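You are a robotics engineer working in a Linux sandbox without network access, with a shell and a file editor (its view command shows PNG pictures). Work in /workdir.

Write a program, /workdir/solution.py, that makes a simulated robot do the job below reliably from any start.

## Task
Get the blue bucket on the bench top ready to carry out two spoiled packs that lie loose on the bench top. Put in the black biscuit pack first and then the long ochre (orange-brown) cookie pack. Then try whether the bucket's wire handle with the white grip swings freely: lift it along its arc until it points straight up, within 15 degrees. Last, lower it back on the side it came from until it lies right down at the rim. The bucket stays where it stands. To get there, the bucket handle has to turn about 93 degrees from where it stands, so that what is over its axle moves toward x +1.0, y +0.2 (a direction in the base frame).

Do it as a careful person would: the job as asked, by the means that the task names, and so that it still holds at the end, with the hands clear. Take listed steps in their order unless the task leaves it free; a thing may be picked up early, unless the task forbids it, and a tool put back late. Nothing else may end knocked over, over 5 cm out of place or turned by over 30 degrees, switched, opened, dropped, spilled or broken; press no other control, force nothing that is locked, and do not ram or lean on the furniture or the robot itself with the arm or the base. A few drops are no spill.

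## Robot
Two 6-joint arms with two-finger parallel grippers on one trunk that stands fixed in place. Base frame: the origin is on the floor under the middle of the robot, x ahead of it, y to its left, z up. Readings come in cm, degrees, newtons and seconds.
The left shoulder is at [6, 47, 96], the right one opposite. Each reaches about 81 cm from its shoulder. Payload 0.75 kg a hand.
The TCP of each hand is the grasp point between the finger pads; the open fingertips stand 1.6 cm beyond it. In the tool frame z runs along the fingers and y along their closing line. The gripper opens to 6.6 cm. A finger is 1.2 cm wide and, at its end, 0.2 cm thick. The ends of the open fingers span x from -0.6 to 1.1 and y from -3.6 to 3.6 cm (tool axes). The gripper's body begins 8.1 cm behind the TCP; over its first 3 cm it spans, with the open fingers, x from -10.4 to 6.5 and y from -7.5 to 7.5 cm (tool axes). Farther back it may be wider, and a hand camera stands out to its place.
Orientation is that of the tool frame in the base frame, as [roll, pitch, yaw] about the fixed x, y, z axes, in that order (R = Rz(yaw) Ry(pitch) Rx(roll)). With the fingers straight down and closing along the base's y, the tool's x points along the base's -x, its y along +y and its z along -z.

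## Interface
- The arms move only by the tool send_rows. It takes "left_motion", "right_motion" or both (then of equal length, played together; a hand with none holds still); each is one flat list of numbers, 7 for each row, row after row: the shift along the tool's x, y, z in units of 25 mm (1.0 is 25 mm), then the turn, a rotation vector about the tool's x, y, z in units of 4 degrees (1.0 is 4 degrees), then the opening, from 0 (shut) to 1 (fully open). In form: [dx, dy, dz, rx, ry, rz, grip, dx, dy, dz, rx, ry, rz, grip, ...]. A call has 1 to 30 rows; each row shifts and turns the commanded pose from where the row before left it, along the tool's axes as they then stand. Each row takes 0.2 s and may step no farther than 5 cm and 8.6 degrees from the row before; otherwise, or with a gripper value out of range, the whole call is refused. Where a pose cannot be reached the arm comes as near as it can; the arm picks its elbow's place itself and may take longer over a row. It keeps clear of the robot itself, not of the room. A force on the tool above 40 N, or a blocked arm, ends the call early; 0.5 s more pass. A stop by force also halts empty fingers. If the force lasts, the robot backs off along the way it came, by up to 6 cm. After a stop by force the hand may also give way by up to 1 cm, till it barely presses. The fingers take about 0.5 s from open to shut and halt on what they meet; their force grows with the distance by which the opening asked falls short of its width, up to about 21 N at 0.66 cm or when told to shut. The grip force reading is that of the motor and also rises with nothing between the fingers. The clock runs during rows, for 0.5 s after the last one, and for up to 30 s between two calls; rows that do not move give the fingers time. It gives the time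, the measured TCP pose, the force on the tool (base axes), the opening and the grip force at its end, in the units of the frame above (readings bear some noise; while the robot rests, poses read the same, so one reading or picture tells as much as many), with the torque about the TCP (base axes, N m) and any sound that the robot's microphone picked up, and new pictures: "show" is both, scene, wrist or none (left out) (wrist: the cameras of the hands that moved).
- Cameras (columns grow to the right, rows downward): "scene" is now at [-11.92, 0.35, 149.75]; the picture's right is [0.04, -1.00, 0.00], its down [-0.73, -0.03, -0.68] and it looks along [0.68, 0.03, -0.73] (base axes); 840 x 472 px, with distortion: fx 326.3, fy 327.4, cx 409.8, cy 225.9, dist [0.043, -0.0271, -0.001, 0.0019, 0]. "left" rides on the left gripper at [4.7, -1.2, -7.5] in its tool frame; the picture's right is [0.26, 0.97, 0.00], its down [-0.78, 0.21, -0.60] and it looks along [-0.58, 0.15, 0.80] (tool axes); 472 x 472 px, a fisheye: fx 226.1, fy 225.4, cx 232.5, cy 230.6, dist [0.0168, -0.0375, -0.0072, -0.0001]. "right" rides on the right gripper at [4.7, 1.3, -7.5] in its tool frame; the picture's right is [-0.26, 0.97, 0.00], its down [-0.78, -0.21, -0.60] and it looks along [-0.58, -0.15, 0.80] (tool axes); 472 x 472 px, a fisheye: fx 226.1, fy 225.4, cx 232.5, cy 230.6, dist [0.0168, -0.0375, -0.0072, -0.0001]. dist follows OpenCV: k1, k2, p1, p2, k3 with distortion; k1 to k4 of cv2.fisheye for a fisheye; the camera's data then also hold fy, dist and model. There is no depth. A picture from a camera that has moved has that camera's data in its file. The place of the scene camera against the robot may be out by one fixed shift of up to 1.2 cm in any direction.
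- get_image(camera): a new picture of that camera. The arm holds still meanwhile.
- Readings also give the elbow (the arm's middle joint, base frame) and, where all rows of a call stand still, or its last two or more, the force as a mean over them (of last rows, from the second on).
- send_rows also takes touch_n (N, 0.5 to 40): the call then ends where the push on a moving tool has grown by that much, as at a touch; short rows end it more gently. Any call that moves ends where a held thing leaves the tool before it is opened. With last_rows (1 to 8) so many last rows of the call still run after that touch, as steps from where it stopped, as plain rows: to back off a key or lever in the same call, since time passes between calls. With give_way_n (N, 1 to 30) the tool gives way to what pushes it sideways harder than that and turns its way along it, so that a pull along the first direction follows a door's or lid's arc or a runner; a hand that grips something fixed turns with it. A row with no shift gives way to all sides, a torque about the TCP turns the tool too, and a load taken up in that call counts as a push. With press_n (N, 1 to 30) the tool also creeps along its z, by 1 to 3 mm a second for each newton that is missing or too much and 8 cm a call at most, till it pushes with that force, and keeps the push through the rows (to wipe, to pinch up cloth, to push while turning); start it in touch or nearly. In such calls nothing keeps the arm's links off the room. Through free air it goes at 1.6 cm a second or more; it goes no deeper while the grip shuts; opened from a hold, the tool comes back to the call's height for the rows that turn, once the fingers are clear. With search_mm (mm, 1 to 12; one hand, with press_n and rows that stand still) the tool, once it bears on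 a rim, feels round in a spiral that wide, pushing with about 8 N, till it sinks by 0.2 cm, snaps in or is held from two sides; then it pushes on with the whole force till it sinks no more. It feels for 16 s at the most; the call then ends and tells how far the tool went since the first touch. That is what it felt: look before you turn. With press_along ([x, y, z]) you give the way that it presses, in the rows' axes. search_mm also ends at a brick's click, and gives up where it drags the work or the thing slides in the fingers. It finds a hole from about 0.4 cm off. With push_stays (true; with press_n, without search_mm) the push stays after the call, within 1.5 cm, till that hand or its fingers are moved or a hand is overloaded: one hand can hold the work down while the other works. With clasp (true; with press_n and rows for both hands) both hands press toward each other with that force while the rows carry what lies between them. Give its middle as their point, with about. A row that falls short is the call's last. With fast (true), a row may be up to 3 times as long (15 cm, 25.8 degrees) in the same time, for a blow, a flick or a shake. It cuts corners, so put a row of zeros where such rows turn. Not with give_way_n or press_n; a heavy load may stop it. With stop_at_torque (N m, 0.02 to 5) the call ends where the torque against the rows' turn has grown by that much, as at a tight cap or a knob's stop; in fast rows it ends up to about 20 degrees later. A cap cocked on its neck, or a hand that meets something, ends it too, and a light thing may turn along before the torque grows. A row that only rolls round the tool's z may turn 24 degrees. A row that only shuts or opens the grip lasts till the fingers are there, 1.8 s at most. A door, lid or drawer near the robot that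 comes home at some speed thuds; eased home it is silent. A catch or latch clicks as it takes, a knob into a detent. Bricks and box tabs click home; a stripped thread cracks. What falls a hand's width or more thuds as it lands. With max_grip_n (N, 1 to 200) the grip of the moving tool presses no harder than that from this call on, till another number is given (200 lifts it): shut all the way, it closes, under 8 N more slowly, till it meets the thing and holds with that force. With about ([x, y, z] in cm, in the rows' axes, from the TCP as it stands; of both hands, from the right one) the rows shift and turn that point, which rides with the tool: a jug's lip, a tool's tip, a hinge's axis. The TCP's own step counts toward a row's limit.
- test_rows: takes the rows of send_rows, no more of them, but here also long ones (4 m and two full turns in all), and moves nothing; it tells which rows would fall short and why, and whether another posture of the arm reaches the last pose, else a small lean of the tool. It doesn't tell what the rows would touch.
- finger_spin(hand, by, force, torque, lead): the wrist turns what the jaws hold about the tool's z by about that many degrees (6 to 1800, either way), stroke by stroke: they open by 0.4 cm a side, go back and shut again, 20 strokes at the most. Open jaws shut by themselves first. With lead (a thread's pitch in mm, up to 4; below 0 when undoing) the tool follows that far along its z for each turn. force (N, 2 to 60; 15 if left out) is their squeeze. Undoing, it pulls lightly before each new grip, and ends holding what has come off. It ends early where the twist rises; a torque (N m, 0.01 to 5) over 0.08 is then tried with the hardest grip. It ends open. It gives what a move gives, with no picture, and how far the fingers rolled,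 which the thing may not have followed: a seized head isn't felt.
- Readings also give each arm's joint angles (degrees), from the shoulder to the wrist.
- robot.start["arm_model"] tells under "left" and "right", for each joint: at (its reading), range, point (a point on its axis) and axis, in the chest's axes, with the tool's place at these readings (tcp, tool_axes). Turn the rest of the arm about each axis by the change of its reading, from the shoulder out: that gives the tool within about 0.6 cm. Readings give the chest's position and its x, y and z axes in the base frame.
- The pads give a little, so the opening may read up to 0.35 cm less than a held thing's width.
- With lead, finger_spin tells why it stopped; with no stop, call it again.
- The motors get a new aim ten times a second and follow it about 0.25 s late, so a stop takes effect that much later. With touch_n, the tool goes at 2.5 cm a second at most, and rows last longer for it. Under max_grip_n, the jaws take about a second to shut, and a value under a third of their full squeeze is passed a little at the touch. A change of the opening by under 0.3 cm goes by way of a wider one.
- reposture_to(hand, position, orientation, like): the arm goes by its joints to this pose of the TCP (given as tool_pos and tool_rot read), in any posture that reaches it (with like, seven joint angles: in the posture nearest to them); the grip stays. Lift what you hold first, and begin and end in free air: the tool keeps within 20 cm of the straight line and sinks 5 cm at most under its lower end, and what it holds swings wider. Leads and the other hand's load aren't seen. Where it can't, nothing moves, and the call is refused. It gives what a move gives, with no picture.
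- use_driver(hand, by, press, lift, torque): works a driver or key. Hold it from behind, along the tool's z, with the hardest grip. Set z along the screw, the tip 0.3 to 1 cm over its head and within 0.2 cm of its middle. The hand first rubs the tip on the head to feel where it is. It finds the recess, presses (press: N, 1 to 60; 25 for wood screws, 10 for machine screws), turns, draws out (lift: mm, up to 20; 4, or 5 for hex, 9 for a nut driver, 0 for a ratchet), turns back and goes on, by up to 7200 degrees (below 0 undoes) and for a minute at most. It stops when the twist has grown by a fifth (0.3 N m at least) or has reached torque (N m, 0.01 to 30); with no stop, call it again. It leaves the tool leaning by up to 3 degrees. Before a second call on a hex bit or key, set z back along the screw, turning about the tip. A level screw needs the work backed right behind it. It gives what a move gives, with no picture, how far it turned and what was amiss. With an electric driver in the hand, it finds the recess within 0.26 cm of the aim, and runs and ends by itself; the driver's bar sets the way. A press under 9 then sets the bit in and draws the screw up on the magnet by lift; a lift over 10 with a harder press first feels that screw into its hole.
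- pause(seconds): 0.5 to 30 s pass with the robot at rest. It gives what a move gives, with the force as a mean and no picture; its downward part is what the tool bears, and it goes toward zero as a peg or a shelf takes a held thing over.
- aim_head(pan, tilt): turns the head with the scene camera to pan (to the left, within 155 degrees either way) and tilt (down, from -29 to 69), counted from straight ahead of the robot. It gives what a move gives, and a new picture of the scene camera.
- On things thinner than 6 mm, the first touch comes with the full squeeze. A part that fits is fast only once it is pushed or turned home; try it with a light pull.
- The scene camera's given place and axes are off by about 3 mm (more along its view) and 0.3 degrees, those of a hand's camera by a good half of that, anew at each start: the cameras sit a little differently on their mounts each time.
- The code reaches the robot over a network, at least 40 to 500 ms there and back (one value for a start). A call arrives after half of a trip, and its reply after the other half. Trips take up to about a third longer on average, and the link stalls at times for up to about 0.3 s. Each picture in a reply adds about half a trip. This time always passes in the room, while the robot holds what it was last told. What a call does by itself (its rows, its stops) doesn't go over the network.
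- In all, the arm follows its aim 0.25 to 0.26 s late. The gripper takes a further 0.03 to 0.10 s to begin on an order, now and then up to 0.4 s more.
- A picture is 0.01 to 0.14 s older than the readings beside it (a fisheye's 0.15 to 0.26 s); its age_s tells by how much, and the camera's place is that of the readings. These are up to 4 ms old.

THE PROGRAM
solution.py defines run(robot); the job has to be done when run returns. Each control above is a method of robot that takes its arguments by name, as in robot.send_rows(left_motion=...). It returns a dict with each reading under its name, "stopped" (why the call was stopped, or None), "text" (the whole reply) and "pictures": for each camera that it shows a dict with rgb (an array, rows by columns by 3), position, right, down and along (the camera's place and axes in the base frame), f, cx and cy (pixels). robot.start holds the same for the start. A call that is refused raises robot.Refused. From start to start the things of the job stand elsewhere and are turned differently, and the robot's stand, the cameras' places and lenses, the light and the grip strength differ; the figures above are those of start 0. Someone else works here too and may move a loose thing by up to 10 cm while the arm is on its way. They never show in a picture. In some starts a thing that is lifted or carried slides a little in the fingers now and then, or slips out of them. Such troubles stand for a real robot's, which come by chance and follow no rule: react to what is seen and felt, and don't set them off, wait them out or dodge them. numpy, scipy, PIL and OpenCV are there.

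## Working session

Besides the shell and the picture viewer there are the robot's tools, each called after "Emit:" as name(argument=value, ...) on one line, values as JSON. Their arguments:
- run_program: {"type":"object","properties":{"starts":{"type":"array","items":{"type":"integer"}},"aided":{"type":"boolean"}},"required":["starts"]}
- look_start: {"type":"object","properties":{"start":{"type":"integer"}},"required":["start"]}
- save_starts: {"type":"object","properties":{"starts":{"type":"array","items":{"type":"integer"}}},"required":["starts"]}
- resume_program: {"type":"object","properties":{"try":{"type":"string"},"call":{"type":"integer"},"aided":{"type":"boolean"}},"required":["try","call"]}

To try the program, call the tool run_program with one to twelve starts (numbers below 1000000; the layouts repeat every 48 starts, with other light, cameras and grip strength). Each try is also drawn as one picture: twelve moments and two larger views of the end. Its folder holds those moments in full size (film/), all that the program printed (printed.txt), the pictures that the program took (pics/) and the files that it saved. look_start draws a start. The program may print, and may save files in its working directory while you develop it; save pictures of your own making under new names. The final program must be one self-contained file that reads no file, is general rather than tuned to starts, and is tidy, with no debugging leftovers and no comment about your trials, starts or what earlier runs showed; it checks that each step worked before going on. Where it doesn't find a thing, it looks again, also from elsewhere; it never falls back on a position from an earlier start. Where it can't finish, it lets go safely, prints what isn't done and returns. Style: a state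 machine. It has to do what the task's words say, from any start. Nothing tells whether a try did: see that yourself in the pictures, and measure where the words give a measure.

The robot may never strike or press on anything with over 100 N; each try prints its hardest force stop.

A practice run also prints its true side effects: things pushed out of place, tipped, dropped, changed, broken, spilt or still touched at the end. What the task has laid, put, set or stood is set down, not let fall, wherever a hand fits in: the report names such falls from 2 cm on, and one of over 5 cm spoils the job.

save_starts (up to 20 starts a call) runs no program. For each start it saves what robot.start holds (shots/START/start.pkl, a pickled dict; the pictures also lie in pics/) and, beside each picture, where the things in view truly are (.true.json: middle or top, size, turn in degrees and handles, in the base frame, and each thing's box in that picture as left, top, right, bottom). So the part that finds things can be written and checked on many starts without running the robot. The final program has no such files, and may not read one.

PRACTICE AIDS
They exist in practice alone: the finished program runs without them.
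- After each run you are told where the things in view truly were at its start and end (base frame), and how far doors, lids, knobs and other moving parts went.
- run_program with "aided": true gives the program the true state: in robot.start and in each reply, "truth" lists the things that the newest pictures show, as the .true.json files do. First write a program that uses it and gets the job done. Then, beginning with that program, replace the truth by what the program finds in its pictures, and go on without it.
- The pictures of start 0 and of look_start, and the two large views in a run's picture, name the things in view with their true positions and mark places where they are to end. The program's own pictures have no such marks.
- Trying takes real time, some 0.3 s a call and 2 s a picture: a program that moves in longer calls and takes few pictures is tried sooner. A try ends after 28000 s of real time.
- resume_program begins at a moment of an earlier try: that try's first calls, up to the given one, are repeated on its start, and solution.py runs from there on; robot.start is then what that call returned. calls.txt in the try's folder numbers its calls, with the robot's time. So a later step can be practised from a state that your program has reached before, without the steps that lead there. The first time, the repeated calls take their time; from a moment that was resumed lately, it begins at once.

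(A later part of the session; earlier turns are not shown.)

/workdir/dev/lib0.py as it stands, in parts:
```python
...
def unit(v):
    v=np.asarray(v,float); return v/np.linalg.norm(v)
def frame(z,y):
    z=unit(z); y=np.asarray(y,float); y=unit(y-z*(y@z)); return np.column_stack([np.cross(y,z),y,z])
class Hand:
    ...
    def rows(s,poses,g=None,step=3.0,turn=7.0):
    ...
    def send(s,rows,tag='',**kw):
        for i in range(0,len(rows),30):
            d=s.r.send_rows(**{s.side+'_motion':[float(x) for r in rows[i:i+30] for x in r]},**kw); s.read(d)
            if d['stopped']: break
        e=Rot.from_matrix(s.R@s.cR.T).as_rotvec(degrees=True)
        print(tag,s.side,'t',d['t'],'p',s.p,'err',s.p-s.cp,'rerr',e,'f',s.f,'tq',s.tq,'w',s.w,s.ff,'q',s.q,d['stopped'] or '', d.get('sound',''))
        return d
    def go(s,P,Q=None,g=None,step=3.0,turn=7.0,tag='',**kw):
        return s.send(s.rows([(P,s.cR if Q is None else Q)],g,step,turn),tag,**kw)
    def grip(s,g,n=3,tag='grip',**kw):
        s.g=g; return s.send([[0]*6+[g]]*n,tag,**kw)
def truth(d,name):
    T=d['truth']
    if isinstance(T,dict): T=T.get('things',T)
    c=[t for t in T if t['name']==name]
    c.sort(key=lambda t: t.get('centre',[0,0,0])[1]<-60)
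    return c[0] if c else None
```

View /workdir/dev/z.png

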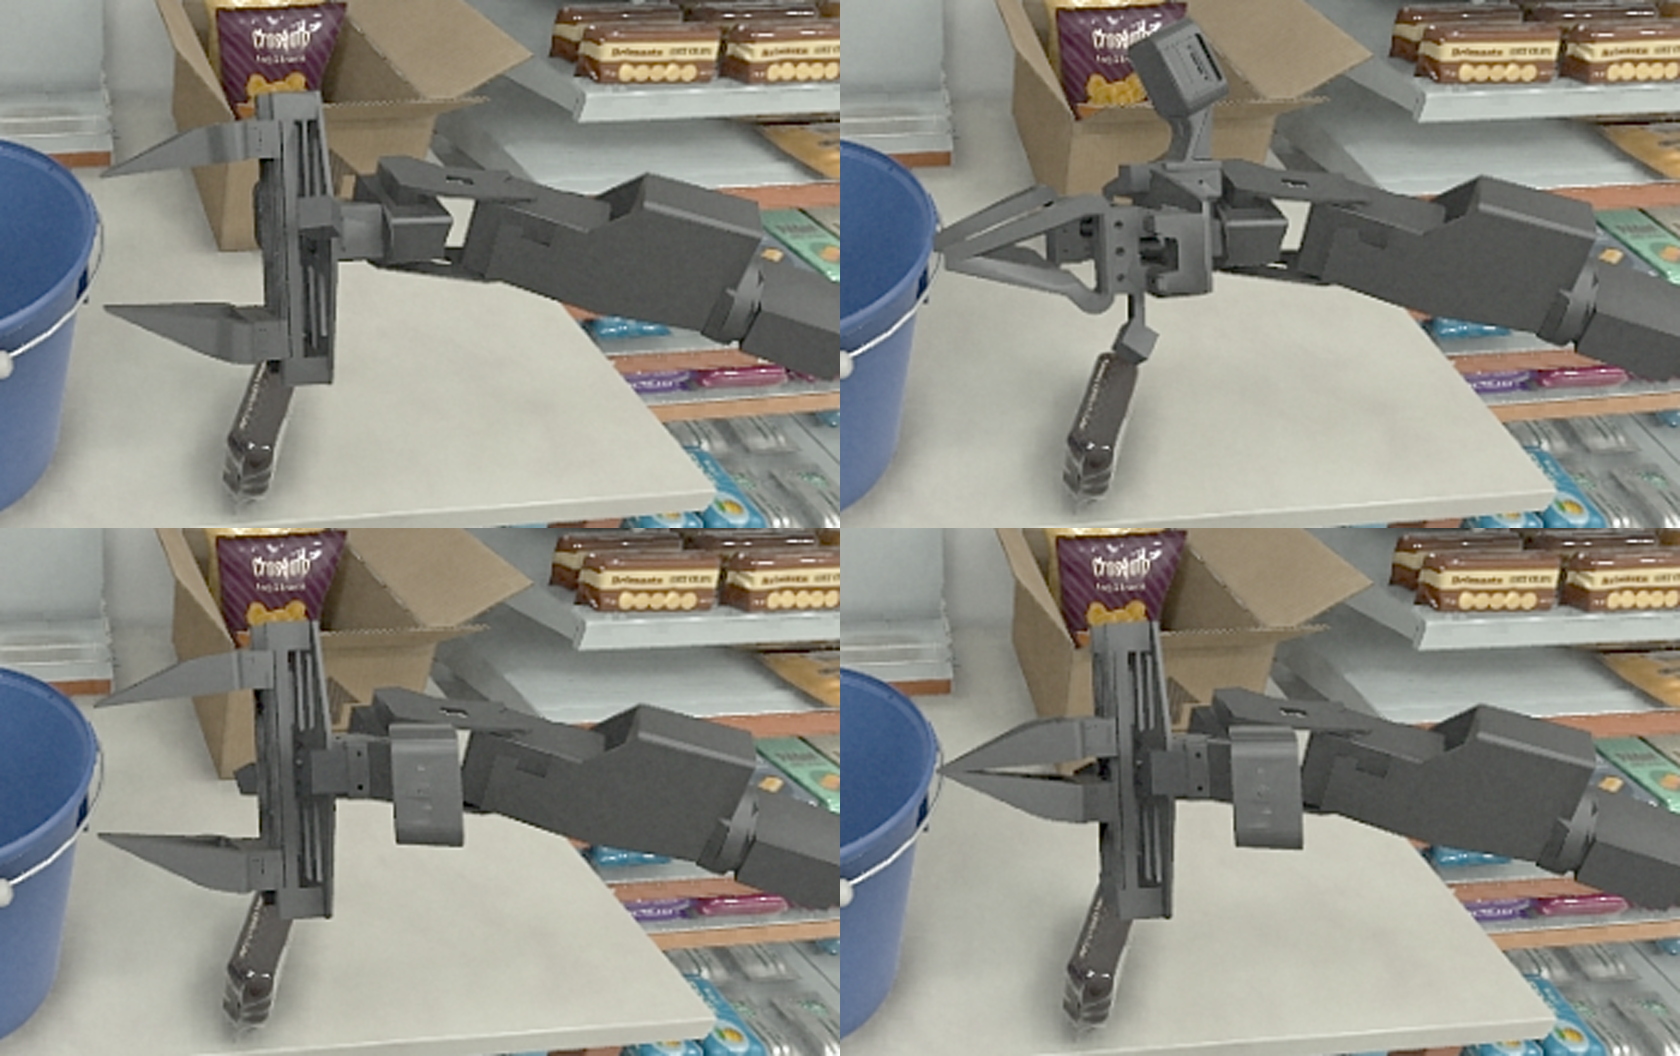

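```bash
cd /workdir
cat >> dev/lib0.py <<'E'
def Rz(a):
    a=np.radians(a);c,s=np.cos(a),np.sin(a);return np.array([[c,-s,0],[s,c,0],[0,0,1.]])
def Ry(a):
    a=np.radians(a);c,s=np.cos(a),np.sin(a);return np.array([[c,0,s],[0,1.,0],[-s,0,c]])
SH={'left':np.array([6,47,96.]),'right':np.array([6,-47,96.])}
UP=np.array([5.955,0,30.]); LU=np.linalg.norm(UP); A0=np.degrees(np.arctan2(UP[0],UP[2]))
def own(side,q):
    m=1 if side=='right' else -1
    return np.array([m*q[0],q[1],q[3],m*q[4],q[5],m*q[6]])
def fk(side,q):
    W=Rz(q[0]); E=SH[side]+W@Ry(q[1])@UP; F=W@Ry(q[1]+q[2]); P=E+F[:,2]*30; R=F@Rz(q[3])@Ry(q[4])@Rz(q[5])
    return P+R[:,2]*20,R
def ik(side,P,R,flip=False):
    v=np.asarray(P,float)-R[:,2]*20-SH[side]; w=np.degrees(np.arctan2(v[1],v[0])); d=np.linalg.norm(v)
    if d>LU+30: return None
    th=np.degrees(np.arctan2(np.hypot(v[0],v[1]),v[2]))
    a=np.degrees(np.arccos((LU*LU+d*d-900)/(2*LU*d))); b=np.degrees(np.arccos((900+d*d-LU*LU)/(60*d)))
    s=th-a-A0; e=a+b+A0
    M=(Rz(w)@Ry(s+e)).T@R
    p=np.degrees(np.arccos(np.clip(M[2,2],-1,1))); r=np.degrees(np.arctan2(M[1,2],M[0,2])); t=np.degrees(np.arctan2(M[2,1],-M[2,0]))
    if flip: p=-p; r=(r+360)%360-180; t=(t+360)%360-180
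    return np.array([w,s,e,r,p,t])
def goj(H,P,R,tag='',step=3.0,turn=7.0,**kw):
    q0=ik(H.side,H.cp,H.cR); q1=ik(H.side,P,R); assert q1 is not None and q1[4]<125,(P,q1)
    n=int(np.ceil(max(np.abs(q1-q0).max()/5,np.linalg.norm(P-H.cp)/step,1)))
    return H.send(H.rows([fk(H.side,q0+(q1-q0)*k/n) for k in range(1,n+1)],None,4.5,8.3),tag,**kw)
E
cat > dev/e2.py <<'E'
def short(d,n):
    t=truth(d,n); print('    ',{k:v for k,v in t.items() if k not in('box','name')} if t else None)
def run(robot):
    L=Hand(robot,'left'); R=Hand(robot,'right')
    b=truth(robot.start,'bucket'); B=np.array(b['centre'])
    for H,name,off,zrel in ((R,'chocolate biscuit pack',0,112),(L,'cookie pack',5,108)):
        t=truth(robot.start,name)
        c=np.array(t['centre']); a=np.radians(t['yaw']); ax=np.array([np.cos(a),np.sin(a),0])
        r=unit((c-SH[H.side])*[1,1,0]); ax*=np.sign(ax@r)
        y=np.array([-ax[1],ax[0],0])
        Q=frame([0,0,-1],y); c=c-ax*off
        goj(H,c+[0,0,18],Q,show='both')
        H.go(c+[0,0,8],Q,show='both')
        H.go(c+[0,0,8]-(H.p-H.cp)*[1,1,0],Q,show='both')
        H.go(H.cp-[0,0,5],Q,step=1,show='both')
        H.grip(0,show='both')
        d=H.go(H.cp+[0,0,5],Q,step=1,show='both'); short(d,name)
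        d=H.go(H.cp+[0,0,15],Q,show='both'); short(d,name)
        r=unit((B-SH[H.side])*[1,1,0])
        Q=frame(r*1.2+[0,0,-1],[-r[1],r[0],0])
        d=goj(H,SH[H.side]+r*38+[0,0,33],Q,show='both'); short(d,name)
        d=goj(H,np.array([B[0],B[1],127]),frame(r*2+[0,0,-1],[-r[1],r[0],0]),show='both'); short(d,name)
        d=H.go([B[0],B[1],118],Q,step=1,show='both'); short(d,name)
        Q=frame(r*0.7+[0,0,-1],[-r[1],r[0],0])
        d=H.go([B[0],B[1],zrel],Q,step=1,show='both'); short(d,name)
        d=H.grip(1,n=6,show='both'); print(d['text'][-300:]); short(d,name)
        d=H.go([B[0],B[1],120],frame(r*1.2+[0,0,-1],[-r[1],r[0],0]),show='both'); short(d,name)
        goj(H,SH[H.side]+[24,0,20],Ry(180))
E
cat dev/lib0.py dev/e2.py > solution.py
```

```text
(no output)
```

Emit:
run_program(starts=[2], aided=true)

```text
start 2: the program ran to its end; ended at 75 s after 28 calls; force stops 0; side effects: darkchoc was dropped, not set down; cookies ginger was dropped, not set down; chocolate biscuit pack was let fall 19 cm into its place; cookie pack was let fall 17 cm into its place; picture: runs/004_start2/film.png
truly, at the start (base frame, cm): chocolate biscuit pack middle [31.4, -41.6, 88.7], turned 62.0 degrees; bucket middle [40.0, -0.8, 98.2], turned 166.0 degrees; cookie pack middle [38.6, 35.4, 88.3], turned -156.0 degrees; bucket handle middle [43.3, 12.1, 108.8], turned to 93.0 degrees (shut 93.0, open -93.0); stock carton left flap middle [58.8, -47.0, 108.6], turned to 52.3 degrees (shut -90.0, open 60.0)
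truly, at the end (base frame, cm): chocolate biscuit pack middle [43.4, -2.3, 89.0]; bucket middle [40.1, -0.7, 98.2], turned 166.0 degrees; cookie pack middle [36.6, -4.9, 92.8]; bucket handle middle [43.4, 12.2, 108.8], turned to 93.0 degrees (shut 93.0, open -93.0); stock carton left flap middle [58.8, -47.0, 108.6], turned to 52.3 degrees (shut -90.0, open 60.0); print key middle [69.0, 44.5, 93.3], slid to -0.0 (shut 0.0, open 0.3); clear key middle [69.0, 39.5, 93.3], slid to -0.0 (shut 0.0, open 0.3)
truly, parts that move: bucket handle turns from 93 (shut) to -93 (open) degrees: 93 at the start, 93 to 93 on the way, 93 at the end; stock carton left flap turns from -90 (shut) to 60 (open) degrees: 52.3 at the start, 52.3 to 52.3 on the way, 52.3 at the end; clear key slides from 0 (shut) to 3 (open) mm: -0 at the start, -0 to -0 on the way, -0 at the end; print key slides from 0 (shut) to 3 (open) mm: -0 at the start, -0 to -0 on the way, -0 at the end; station power switch turns from -12 (shut) to 12 (open) degrees: 12 at the start, 12 to 12 on the way, 12 at the end
] rerr [2.3  1.24 0.45] f [ 1.9 -0.4 -7.9] tq [0.21 0.17 0.04] w 0.18 8.3 q [ 55.2 -16.    0.   77.4  -1.1  71.1   0.8]  
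     {'centre': [31.9, 13.0, 121.9], 'corners': [[37.9, 8.9, 117.5], [30.6, 21.2, 121.1], [26.4, 19.0, 120.3], [33.5, 4.9, 122.7]], 'top_z': 126.7}
 left t 61.0 p [ 39.76  -0.64 126.02] err [-0.24  0.16 -0.98] rerr [ 1.68  0.44 -0.17] f [-11.4  15.7 -14. ] tq [0.49 0.26 0.01] w 0.18 8.1 q [54.8 14.5  0.  52.1 -0.4 51.6 -0.3]  
     {'centre': [43.3, -4.7, 121.4], 'corners': [[49.3, -9.8, 118.2], [42.3, 3.2, 118.8], [38.1, 2.2, 124.2], [44.6, -12.5, 123.9]], 'top_z': 125.1}
 left t 64.0 p [ 39.92  -0.76 118.04] err [-0.08  0.04  0.04] rerr [ 0.2  -0.64 -0.15] f [-1.7  3.4  0.6] tq [-0.34 -0.28  0.01] w 0.18 7.9 q [54.7 16.4  0.  58.8 -0.4 54.4 -0.3]  
     {'centre': [43.0, -3.7, 112.3], 'corners': [[47.8, -11.1, 112.7], [41.9, 4.7, 111.7], [37.6, 2.5, 111.0], [44.4, -11.8, 112.8]], 'top_z': 117.3}
 left t 65.8 p [ 40.08  -0.99 115.44] err [ 0.08 -0.19  7.44] rerr [-9.29 -7.32 -0.33] f [  8.2 -13.3   7.1] tq [ 0.37  0.17 -0.01] w 0.0 0.0 q [54.7 18.2  0.  59.3 -0.4 55.8 -0.3] stopped in row 4 (left hand): the held thing left the tool; the commanded pose is now the measured one 
     {'centre': [37.6, -4.1, 93.2], 'corners': [[45.8, -5.9, 94.5], [32.3, 1.1, 90.9], [29.9, -1.9, 91.9], [43.1, -9.6, 95.3]], 'top_z': 100.4}
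grip left t 68.5 p [ 40.07  -1.   115.52] err [ 0.07 -0.2   7.52] rerr [-9.45 -7.27 -0.36] f [ 3.  -4.3  0.7] tq [0.2  0.08 0.03] w 6.55 0.1 q [54.7 18.1  0.  59.3 -0.3 55.7 -0.3]  
r_force: 0.1
right_joint angles: [0.3, -19.2, 0.0, 90.8, 0.0, 108.9, 0.1]
right_elbow: [1.8, -47.01, 126.29]
left joints allow a turn about the tool's z of: [170.0, -170.0]
chest position: [-0.0, -0.0, 96.0]
chest axes: [[1.0, 0.0, 0.0], [0.0, 1.0, 0.0], [0.0, 0.0, 1.0]]
head pan, tilt: [-3.7, 44.7]
     {'centre': [36.6, -4.9, 92.8], 'corners': [[44.0, -8.2, 95.1], [35.4, 1.3, 87.8], [29.6, -1.4, 90.6], [39.8, -11.5, 95.3]], 'top_z': 99.8}
 left t 70.5 p [ 38.72   1.14 126.13] err [-1.28  1.94  6.13] rerr [-8.3  -6.47 -0.3 ] f [-0.9 -2.9 -5.1] tq [0.37 0.25 0.07] w 6.55 0.1 q [54.5 10.3  0.  57.3  0.1 51.8 -0.7]  
     {'centre': [36.6, -4.9, 92.8], 'corners': [[44.0, -8.2, 95.1], [35.4, 1.3, 87.8], [29.6, -1.4, 90.6], [39.8, -11.5, 95.3]], 'top_z': 99.8}
 left t 75.0 p [ 30.34  47.69 114.24] err [ 0.34  0.69 -1.76] rerr [-11.23  -7.94  -0.08] f [10.7  1.   8.2] tq [ 0.11 -0.39  0.11] w 6.55 0.0 q [-12.  -24.2   0.   99.   12.8  99.4  -9.4]
```

```bash
cd /workdir; cut -c1-250 runs/004_start2/printed.txt | grep -v '^[rlch][a-z_ ]*[a-z ]:' | head -48
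```

```text
 right t 2.8 p [ 31.34 -41.71 106.96] err [-0.06 -0.11  0.26] rerr [ 0.26 -0.37 -0.4 ] f [3.6 0.6 6.6] tq [-0.02  0.27 -0.04] w 6.59 0.1 q [ 11.7 -19.2   0.  107.9   0.1  90.9 -49.9]  
 right t 4.8 p [ 31.29 -41.41  97.29] err [-0.11  0.19  0.59] rerr [ 0.25 -0.59 -0.  ] f [1.5 1.4 6.5] tq [ 0.03  0.25 -0.07] w 6.59 0.0 q [ 12.4 -16.6   0.  124.5   0.1  71.5 -49.7]  
 right t 6.1 p [ 31.34 -41.62  97.14] err [-0.17  0.17  0.44] rerr [ 0.25 -0.59 -0.  ] f [2.3 0.6 7.5] tq [ 0.01  0.32 -0.05] w 6.59 0.1 q [ 11.9 -16.5   0.  124.7   0.1  71.2 -50.1]  
 right t 8.3 p [ 31.57 -41.69  92.11] err [0.06 0.1  0.41] rerr [ 0.21 -0.68 -0.  ] f [1.8 1.  6.3] tq [-0.02  0.31 -0.06] w 6.59 0.1 q [ 11.6 -12.    0.  130.9   0.1  60.4 -50.4]  
grip right t 10.2 p [ 31.5  -41.79  91.97] err [-0.01  0.    0.27] rerr [ 0.03 -0.58 -0.1 ] f [-0.2  0.5  4. ] tq [-0.04  0.03  0.03] w 2.04 25.2 q [ 11.7 -11.9   0.  131.1  -0.2  60.3 -50.2]  
 right t 12.3 p [ 31.32 -41.87  95.9 ] err [-0.19 -0.08 -0.8 ] rerr [-0.5   1.4  -0.21] f [  0.    1.2 -10.7] tq [ 0.   -0.31 -0.02] w 2.07 25.4 q [ 11.6 -14.4   0.  125.2  -0.2  70.6 -50.2]  
     {'centre': [31.0, -41.8, 92.6], 'corners': [[35.5, -35.2, 95.9], [34.3, -34.7, 88.9], [26.8, -48.6, 89.3], [27.7, -48.9, 94.2]], 'top_z': 97.1}
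 right t 14.5 p [ 31.46 -41.68 110.91] err [-0.05  0.11 -0.79] rerr [-0.33  0.86 -0.2 ] f [ -5.   -1.  -10.6] tq [ 0.03 -0.24 -0.02] w 2.04 25.2 q [ 11.9 -17.5   0.   98.9  -0.2  99.5 -49.9]  
     {'centre': [31.2, -41.6, 107.6], 'corners': [[35.7, -35.0, 110.9], [34.4, -34.4, 104.0], [27.0, -48.4, 104.3], [27.9, -48.7, 109.2]], 'top_z': 112.1}
 right t 17.8 p [ 28.34 -16.39 128.41] err [-0.18  0.   -0.59] rerr [-1.27  0.12 -0.21] f [ -5.1  -9.5 -14.3] tq [-0.25  0.23  0.02] w 2.04 25.4 q [ 54.5 -17.1   0.   77.   -1.3  71.    0.6]  
     {'centre': [29.2, -13.7, 126.4], 'corners': [[34.0, -9.6, 128.5], [33.3, -7.0, 129.9], [24.7, -20.2, 123.0], [25.0, -20.4, 123.0]], 'top_z': 134.6}
 right t 20.3 p [ 39.85  -0.55 126.02] err [-0.15  0.25 -0.98] rerr [-1.73  0.57  0.09] f [-11.6 -15.  -14.6] tq [-0.32  0.28 -0.01] w 2.04 25.8 q [54.2 12.1  0.  55.5 -0.9 50.7  0.2]  
     {'centre': [40.8, 2.4, 124.6], 'corners': [[45.1, 6.9, 127.6], [42.6, 8.2, 127.8], [36.4, -2.0, 121.6], [38.9, -3.4, 121.5]], 'top_z': 133.1}
 right t 23.4 p [ 39.79  -0.58 117.87] err [-0.21  0.22 -0.13] rerr [-0.42 -0.25  0.31] f [2.4 2.4 5.8] tq [0.05 0.04 0.05] w 2.07 25.5 q [54.1 13.8  0.  62.6 -0.5 53.6  0. ]  
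     {'centre': [40.5, 2.0, 115.8], 'corners': [[45.4, 6.2, 117.9], [44.6, 8.8, 119.3], [36.1, -4.5, 112.4], [36.4, -4.7, 112.4]], 'top_z': 124.0}
 right t 25.7 p [ 39.87  -0.81 111.37] err [-0.13 -0.01 -0.63] rerr [-0.93  0.07  0.01] f [-13.8 -17.9 -13.5] tq [ 0.25 -0.18 -0.02] w 2.07 25.7 q [53.9 21.9  0.  55.9 -0.6 68.   0.1]  
     {'centre': [40.4, 1.2, 108.7], 'corners': [[45.3, 8.3, 109.9], [45.0, 8.4, 109.9], [35.4, -5.7, 107.5], [35.7, -5.9, 107.5]], 'top_z': 115.8}
grip right t 28.3 p [ 39.97  -0.83 111.5 ] err [-0.03 -0.03 -0.5 ] rerr [-1.11 -0.01 -0.  ] f [-10.4 -13.3  -9.9] tq [ 0.32 -0.09  0.  ] w 6.59 0.2 q [53.9 22.2  0.  55.3 -0.8 68.4  0.1]  
force: 0.2
right joints allow a turn about the tool's z of: [170.0, -170.0]
head pan, tilt: [-3.7, 44.7]
     {'centre': [40.8, 1.0, 89.1], 'corners': [[46.7, 6.2, 86.4], [46.2, 6.8, 89.2], [35.0, -4.3, 87.8], [35.5, -4.8, 89.8]], 'top_z': 93.0}
 right t 30.0 p [ 40.27  -0.25 117.88] err [ 0.27  0.55 -2.12] rerr [-2.65  1.11 -0.1 ] f [ 8.6 10.1  4.7] tq [-0.2   0.24  0.02] w 6.59 0.1 q [54.  17.   0.  56.6 -0.9 59.   0.2]  
     {'centre': [40.8, 1.0, 89.1], 'corners': [[46.7, 6.2, 86.4], [46.2, 6.8, 89.2], [35.0, -4.3, 87.8], [35.5, -4.8, 89.8]], 'top_z': 93.0}
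 right t 34.3 p [ 30.38 -46.83 115.81] err [ 0.38  0.17 -0.19] rerr [-0.1  0.3  0.3] f [10.7  0.2  8.5] tq [-0.07 -0.28 -0.03] w 6.59 0.1 q [  0.5 -18.7   0.   90.4  -0.1 108.7   0. ]  
 left t 37.1 p [ 33.95  33.4  106.75] err [-0.08  0.03  0.45] rerr [ 0.15 -0.59 -0.  ] f [1.3 0.  7.7] tq [0.13 0.42 0.  ] w 6.59 0.0 q [26.2 -9.5  0.  99.2 -0.4 89.9 50.1]  
 left t 39.1 p [34.03 33.32 96.87] err [-0.   -0.05  0.57] rerr [ 0.19 -0.68 -0.2 ] f [ 1.8 -1.5  6.6] tq [0.11 0.36 0.02] w 6.59 0.2 q [ 26.3  -6.3   0.  115.   -0.5  70.8  50.2]  
 left t 40.4 p [34.04 33.34 96.71] err [ 0.01 -0.07  0.41] rerr [ 0.24 -0.55 -0.2 ] f [ 0.8 -1.8  5.3] tq [0.13 0.38 0.  ] w 6.59 0.0 q [ 26.3  -6.2   0.  115.2  -0.5  70.5  50.2]  
 left t 42.6 p [34.23 33.32 91.78] err [ 0.2  -0.09  0.48] rerr [ 0.28 -0.64 -0.2 ] f [ 0.9 -2.4  6.8] tq [0.1  0.42 0.06] w 6.59 0.0 q [ 26.2  -2.    0.  120.7  -0.5  60.8  50.2]  
grip left t 49.1 p [34.22 33.43 91.55] err [0.19 0.02 0.25] rerr [ 0.16 -0.37  0.1 ] f [-4.   1.8  2.8] tq [-0.11 -0.2   0.08] w 0.18 9.3 q [ 25.8  -1.7   0.  120.9  -0.3  60.6  50. ]  
 left t 51.2 p [33.96 33.56 95.3 ] err [-0.07  0.15 -1.  ] rerr [0.95 1.3  0.09] f [  1.    0.2 -10.1] tq [-0.2  -0.4  -0.01] w 0.18 8.6 q [ 25.8  -4.2   0.  115.9  -0.3  70.   50. ]  
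     {'centre': [36.6, 36.3, 90.6], 'corners': [[45.3, 34.9, 89.0], [42.6, 41.2, 87.2], [28.9, 39.2, 92.4], [29.7, 32.9, 95.2]], 'top_z': 95.8}
 left t 53.4 p [ 33.98  33.32 110.53] err [-0.05 -0.09 -0.77] rerr [0.7  0.64 0.1 ] f [ -3.6   2.6 -10.3] tq [-0.17 -0.33 -0.07] w 0.18 8.0 q [26.2 -8.   0.  90.4 -0.3 98.5 50.2]  
     {'centre': [35.3, 34.6, 104.5], 'corners': [[43.1, 34.1, 102.1], [43.0, 37.5, 101.4], [27.3, 35.4, 106.9], [28.2, 30.6, 106.6]], 'top_z': 112.0}
 left t 58.5 p [ 28.25  15.57 127.4 ] err [ 0.22 -0.46 -1.6 ] rerr [2.3  1.24 0.45] f [ 1.9 -0.4 -7.9] tq [0.21 0.17 0.04] w 0.18 8.3 q [ 55.2 -16.    0.   77.4  -1.1  71.1   0.8]  
     {'centre': [31.9, 13.0, 121.9], 'corners': [[37.9, 8.9, 117.5], [30.6, 21.2, 121.1], [26.4, 19.0, 120.3], [33.5, 4.9, 122.7]], 'top_z': 126.7}
 left t 61.0 p [ 39.76  -0.64 126.02] err [-0.24  0.16 -0.98] rerr [ 1.68  0.44 -0.17] f [-11.4  15.7 -14. ] tq [0.49 0.26 0.01] w 0.18 8.1 q [54.8 14.5  0.  52.1 -0.4 51.6 -0.3]  
     {'centre': [43.3, -4.7, 121.4], 'corners': [[49.3, -9.8, 118.2], [42.3, 3.2, 118.8], [38.1, 2.2, 124.2], [44.6, -12.5, 123.9]], 'top_z': 125.1}
 left t 64.0 p [ 39.92  -0.76 118.04] err [-0.08  0.04  0.04] rerr [ 0.2  -0.64 -0.15] f [-1.7  3.4  0.6] tq [-0.34 -0.28  0.01] w 0.18 7.9 q [54.7 16.4  0.  58.8 -0.4 54.4 -0.3]  
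     {'centre': [43.0, -3.7, 112.3], 'corners': [[47.8, -11.1, 112.7], [41.9, 4.7, 111.7], [37.6, 2.5, 111.0], [44.4, -11.8, 112.8]], 'top_z': 117.3}
 left t 65.8 p [ 40.08  -0.99 115.44] err [ 0.08 -0.19  7.44] rerr [-9.29 -7.32 -0.33] f [  8.2 -13.3   7.1] tq [ 0.37  0.17 -0.01] w 0.0 0.0 q [54.7 18.2  0.  59.3 -0.4 55.8 -0.3] stopped in row 4 (left hand): the held thing left the tool; the comma
     {'centre': [37.6, -4.1, 93.2], 'corners': [[45.8, -5.9, 94.5], [32.3, 1.1, 90.9], [29.9, -1.9, 91.9], [43.1, -9.6, 95.3]], 'top_z': 100.4}
grip left t 68.5 p [ 40.07  -1.   115.52] err [ 0.07 -0.2   7.52] rerr [-9.45 -7.27 -0.36] f [ 3.  -4.3  0.7] tq [0.2  0.08 0.03] w 6.55 0.1 q [54.7 18.1  0.  59.3 -0.3 55.7 -0.3]  
left joints allow a turn about the tool's z of: [170.0, -170.0]
head pan, tilt: [-3.7, 44.7]
     {'centre': [36.6, -4.9, 92.8], 'corners': [[44.0, -8.2, 95.1], [35.4, 1.3, 87.8], [29.6, -1.4, 90.6], [39.8, -11.5, 95.3]], 'top_z': 99.8}
 left t 70.5 p [ 38.72   1.14 126.13] err [-1.28  1.94  6.13] rerr [-8.3  -6.47 -0.3 ] f [-0.9 -2.9 -5.1] tq [0.37 0.25 0.07] w 6.55 0.1 q [54.5 10.3  0.  57.3  0.1 51.8 -0.7]  
     {'centre': [36.6, -4.9, 92.8], 'corners': [[44.0, -8.2, 95.1], [35.4, 1.3, 87.8], [29.6, -1.4, 90.6], [39.8, -11.5, 95.3]], 'top_z': 99.8}
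```

View /workdir/runs/004_start2/film.png

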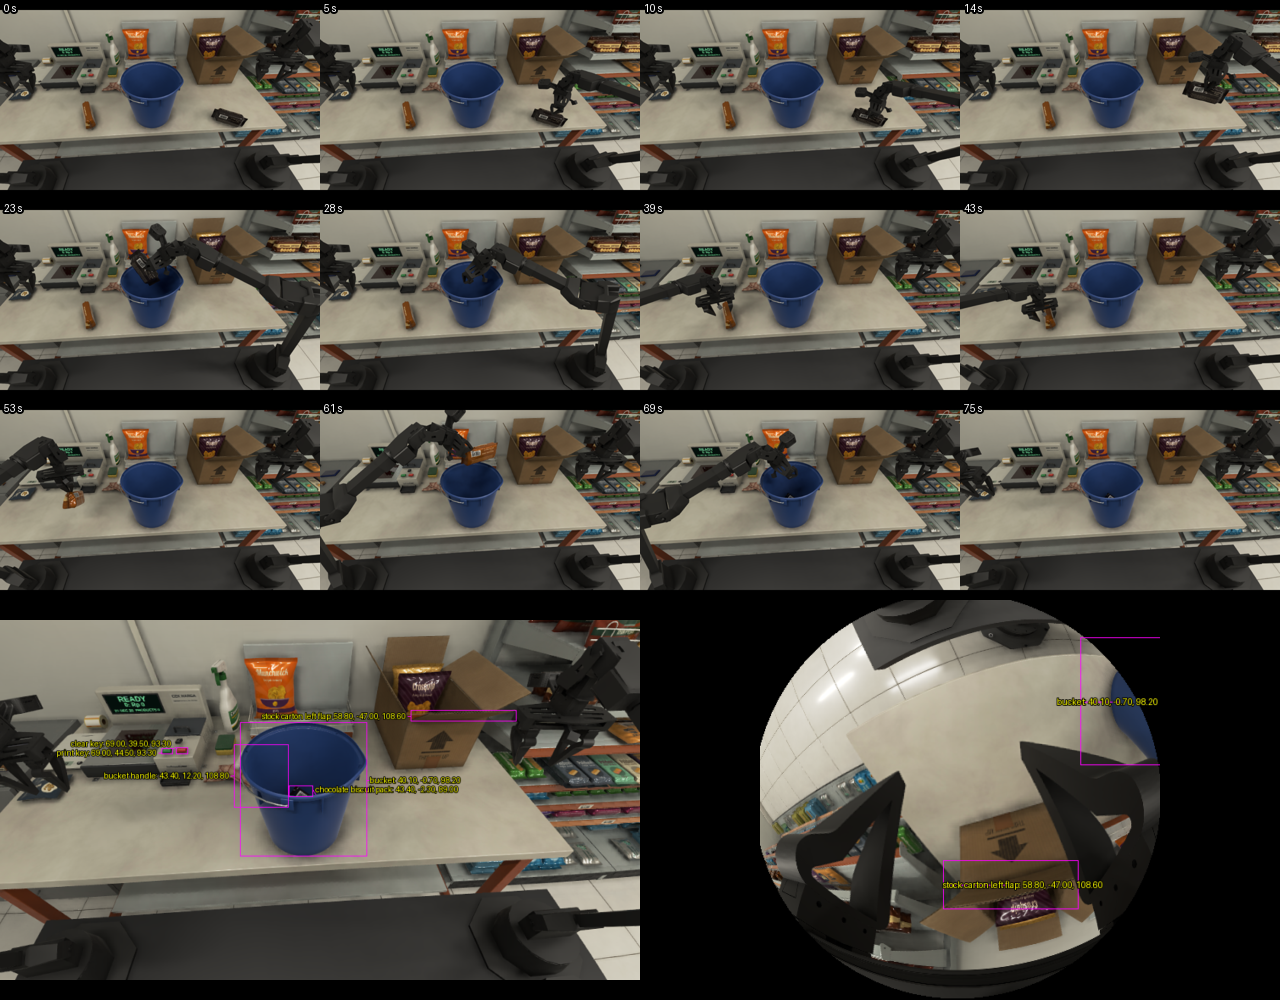

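```bash
cd /workdir; ls runs/004_start2/pics | grep -v json | tr '\n' ' '; cat > dev/mont.py <<'E'
import cv2,numpy as np,sys,glob
# mont.py rundir cols scale name...
d=sys.argv[1]; cols=int(sys.argv[2]); sc=float(sys.argv[3]); o=[]
for n in sys.argv[4:]:
    im=cv2.imread(f'{d}/pics/{n}.png') if not n.endswith('.png') else cv2.imread(f'{d}/{n}')
    if im.shape[1]>700: im=im[:,184:656]
    im=(255*(im/255.)**0.75).astype(np.uint8)
    im=cv2.resize(im,None,fx=sc,fy=sc,interpolation=cv2.INTER_AREA if sc<1 else cv2.INTER_CUBIC); cv2.putText(im,n,(3,14),0,.5,(0,255,255),1); o.append(im)
while len(o)%cols: o.append(o[0]*0)
cv2.imwrite('dev/z.png',np.vstack([np.hstack(o[i:i+cols]) for i in range(0,len(o),cols)]))
E
python3 dev/mont.py runs/004_start2 4 0.9 003_right 004_right 005_right 007_right 017_left 018_left 019_left 021_left 001_right 009_right 012_right 026_left
```

```text
000_left.png 000_right.png 000_scene.png 001_right.png 001_scene.png 002_right.png 002_scene.png 003_right.png 003_scene.png 004_right.png 004_scene.png 005_right.png 005_scene.png 006_right.png 006_scene.png 007_right.png 007_scene.png 008_right.png 008_scene.png 009_right.png 009_scene.png 010_right.png 010_scene.png 011_right.png 011_scene.png 012_right.png 012_scene.png 013_right.png 013_scene.png 015_left.png 015_scene.png 016_left.png 016_scene.png 017_left.png 017_scene.png 018_left.png 018_scene.png 019_left.png 019_scene.png 020_left.png 020_scene.png 021_left.png 021_scene.png 022_left.png 022_scene.png 023_left.png 023_scene.png 024_left.png 024_scene.png 025_left.png 025_scene.png 026_left.png 026_scene.png 027_left.png 027_scene.png 
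```

View /workdir/dev/z.png

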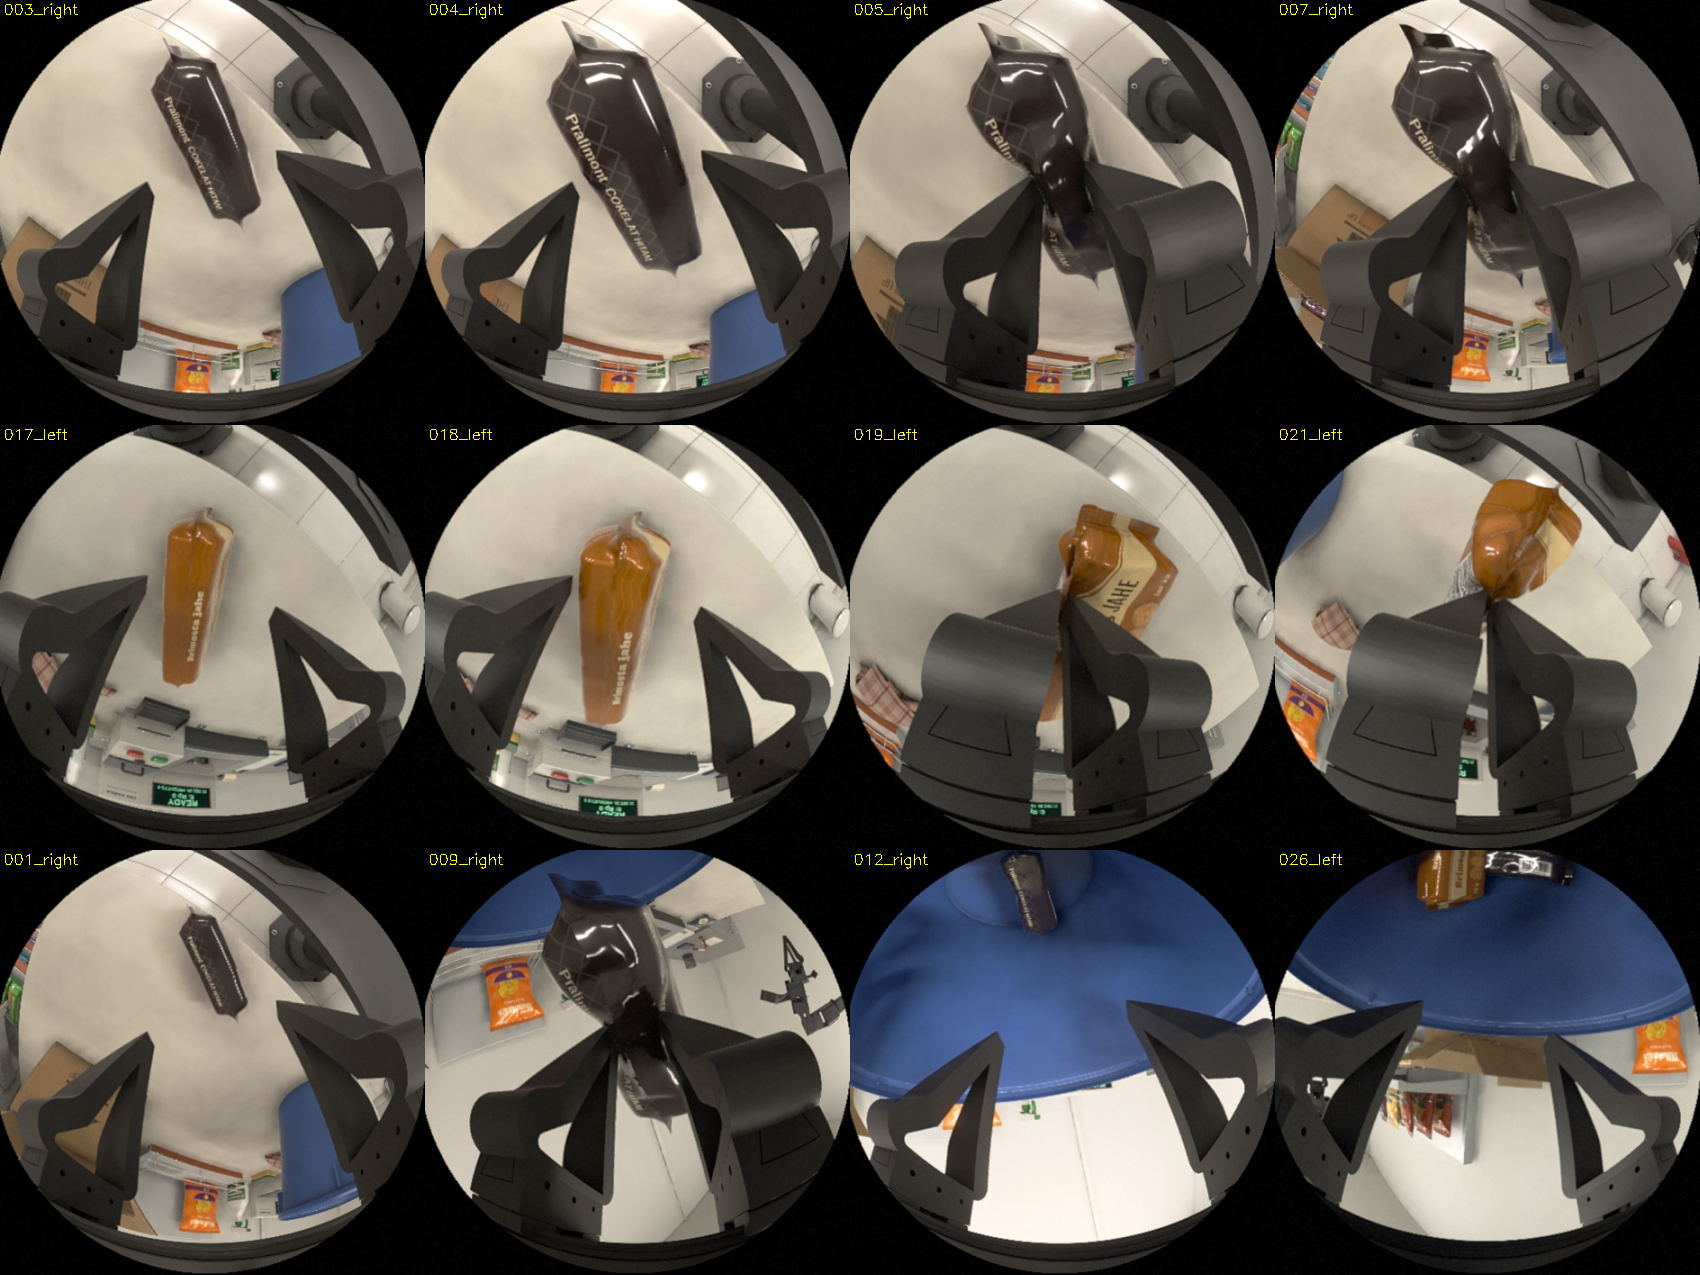

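```bash
cd /workdir
cat > dev/e3.py <<'E'
def goq(H,q1,tag='',**kw):
    q0=H.qc if hasattr(H,'qc') else own(H.side,H.q); q1=np.array(q1,float)
    n=int(np.ceil(max(np.abs(q1-q0).max()/4,1))); H.qc=q1
    return H.send(H.rows([fk(H.side,q0+(q1-q0)*k/n) for k in range(1,n+1)],None,4.5,8.3),tag,**kw)
def run(robot):
    L=Hand(robot,'left'); R=Hand(robot,'right')
    robot.aim_head(pan=-15,tilt=25)
    goq(R,[20,-10,60,0,60,0])
    goq(R,[62,10,45,0,60,0])
    for k,q in enumerate([[62,15,35,0,60,0],[62,15,35,-35,60,0],[62,15,35,-35,60,-90],[62,15,35,-35,30,0],[62,15,35,55,30,0],[62,15,35,55,30,-90]]):
        d=goq(R,q,show='both'); pickle.dump(d,open(f'show{k}.pkl','wb'))
E
cat dev/lib0.py dev/e3.py > solution.py
```

```text
(no output)
```

Emit:
run_program(starts=[13], aided=true)

```text
start 13: the program ran to its end; ended at 36 s after 9 calls; force stops 0; side effects: none; picture: runs/005_start13/film.png
truly, at the start (base frame, cm): chocolate biscuit pack middle [32.4, -19.3, 88.7], turned 99.0 degrees; bucket middle [54.6, -10.0, 98.2], turned 73.0 degrees; cookie pack middle [47.2, 22.0, 88.3], turned -24.0 degrees; stock carton left flap middle [58.8, -47.0, 108.6], turned to 52.3 degrees (shut -90.0, open 60.0)
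truly, at the end (base frame, cm): chocolate biscuit pack middle [32.4, -19.3, 88.7], turned 99.0 degrees; bucket middle [54.6, -10.0, 98.2], turned 73.0 degrees; cookie pack middle [47.2, 22.0, 88.3], turned -24.0 degrees
truly, parts that move: stock carton left flap turns from -90 (shut) to 60 (open) degrees: 52.3 at the start, 52.3 to 52.3 on the way, 52.3 at the end
 right t 5.6 p [ 45.65 -32.58 138.77] err [-0.22 -0.09 -0.25] rerr [-0.34  0.52 -0.18] f [ -9.3  -2.7 -11.3] tq [-0.23  0.38 -0.1 ] w 6.6 0.0 q [ 20.1 -10.4   0.   60.6  -0.4  60.5   0.1]  
 right t 8.6 p [ 31.2    0.6  132.82] err [-0.05  0.12 -0.45] rerr [-0.85 -0.33 -0.05] f [ -7.7 -17.  -20.8] tq [ 0.38 -0.09  0.06] w 6.6 0.0 q [62.4 10.1  0.  45.5 -0.8 60.1 -0.1]  
 right t 9.9 p [ 31.8    2.03 135.34] err [-0.16  0.21 -0.54] rerr [-1.06 -0.32 -0.16] f [ -8.7 -17.9 -21.5] tq [ 0.13 -0.03  0.08] w 6.6 0.1 q [62.6 15.   0.  35.8 -1.1 60.1  0. ]  
 right t 12.7 p [ 39.49  -4.27 138.08] err [-0.29  0.35 -0.2 ] rerr [-0.51 -0.02  0.15] f [ 1.1 -1.2  3.6] tq [-0.11  0.23  0.  ] w 6.6 0.1 q [ 62.6  15.4   0.   34.7 -35.5  60.5   0. ]  
 right t 18.4 p [ 39.6   -3.98 137.67] err [-0.18  0.64 -0.61] rerr [-0.69  0.02  0.21] f [-4.6 -5.4 -8.1] tq [ 0.   -0.13 -0.07] w 6.6 0.0 q [ 62.7  15.6   0.   35.2 -35.7  60.  -89.8]  
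 right t 24.1 p [ 36.87  -0.42 146.8 ] err [-0.03  0.68 -0.78] rerr [-1.4  -0.07 -0.47] f [1.1 1.3 4.1] tq [-0.32  0.32 -0.22] w 6.6 0.1 q [ 62.7  15.7   0.   35.  -36.3  30.7   0. ]  
 right t 29.6 p [ 23.71   4.84 148.62] err [-0.15  0.8  -0.84] rerr [-1.2  -0.61 -0.21] f [-1.2 -2.4 -1.6] tq [-0.2  -0.13  0.04] w 6.6 0.0 q [62.7 15.6  0.  35.1 53.6 30.1 -0.1]  
 right t 35.2 p [ 23.6    4.84 148.63] err [-0.26  0.8  -0.83] rerr [-1.   -0.32  0.39] f [ 7.   9.1 12.1] tq [-0.4  -0.17  0.24] w 6.6 0.0 q [ 62.7  15.6   0.   35.2  54.5  30.1 -90.4]
```

```bash
cd /workdir; cat > dev/cam0.py <<'E'
import numpy as np, cv2
def project(c,P):
    P=np.asarray(P,float)-c['position']; x,y,z=P@np.array(c['right']),P@np.array(c['down']),P@np.array(c['along']); k=c['dist']
    if c['model']=='fisheye':
        r=np.hypot(x,y)+1e-9; t=np.arctan2(r,z); s=t*(1+k[0]*t**2+k[1]*t**4+k[2]*t**6+k[3]*t**8)/r; u,v=x*s,y*s
    else:
        x,y=x/z,y/z; r2=x*x+y*y; s=1+k[0]*r2+k[1]*r2**2+k[4]*r2**3
        u=x*s+2*k[2]*x*y+k[3]*(r2+2*x*x); v=y*s+k[2]*(r2+2*y*y)+2*k[3]*x*y
    return np.stack([c['f']*u+c['cx'],c['fy']*v+c['cy']],-1)
E
cat > dev/ovl.py <<'E'
import sys; sys.path.insert(0,'dev')
from lib0 import *; from cam0 import *
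import itertools
def box(lo,hi): return np.array(list(itertools.product(*zip(lo,hi))),float)
HAND=[box((-2.6,-7.5,-11),(3,7.5,-8.1)), box((-10.4,-2.2,-13),(-5.5,2.2,-8.1)), box((3.5,0,-9.5),(6.5,2.6,-6.8)), box((-2.6,-2.5,-14),(3,2.5,-11))]
WR=[box((-3.5,-2.8,-1.5),(1.5,2.8,7))]
LF=[box((-2,-2.5,-10),(2,2.5,1.5))]
UF=[box((-2,-2,0),(2,2,20))]
o=[]
for k in range(6):
    d=pickle.load(open(f'runs/005_start13/show{k}.pkl','rb')); c=d['pictures']['scene']; q=own('right',d['right_joint angles'])
    W=Rz(q[0]); E=SH['right']+W@Ry(q[1])@UP; F=W@Ry(q[1]+q[2]); P=E+F[:,2]*30; F2=F@Rz(q[3]); F3=F2@Ry(q[4]); T,R=fk('right',q)
    print(T-d['right_tool_pos'])
    S=2.0
    im=cv2.resize((255*(c['rgb'][...,::-1]/255.)**0.55).astype(np.uint8),None,fx=S,fy=S,interpolation=cv2.INTER_CUBIC)
    for bs,O,M,col in ((HAND,T,R,(0,255,0)),(WR,P,F3,(0,0,255)),(LF,P,F2,(255,0,255)),(UF,E,F,(255,255,0))):
        for b in bs:
            u=(project(c,b@M.T+O)+.5)*S-.5
            cv2.polylines(im,[cv2.convexHull(u.astype(np.int32))],True,col,1)
    for p in (T,P,T+R[:,2]*1.6+R[:,1]*3.3,T+R[:,2]*1.6-R[:,1]*3.3): cv2.circle(im,tuple(((project(c,p)+.5)*S).astype(int)),2,(0,255,255),-1)
    u=project(c,P)*S; o.append(cv2.getRectSubPix(im,(900,520),(float(u[0])+30,float(max(u[1],260)))))
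cv2.imwrite('dev/z.png',np.vstack([np.hstack(o[i:i+2]) for i in (0,2,4)]))
E
python3 dev/ovl.py
```

```text
[ 0.01  0.04 -0.07]
[ 0.04 -0.   -0.05]
[0.01 0.06 0.  ]
[-0.    0.04 -0.01]
[-0.04  0.01  0.03]
[-0.02  0.02  0.05]
```

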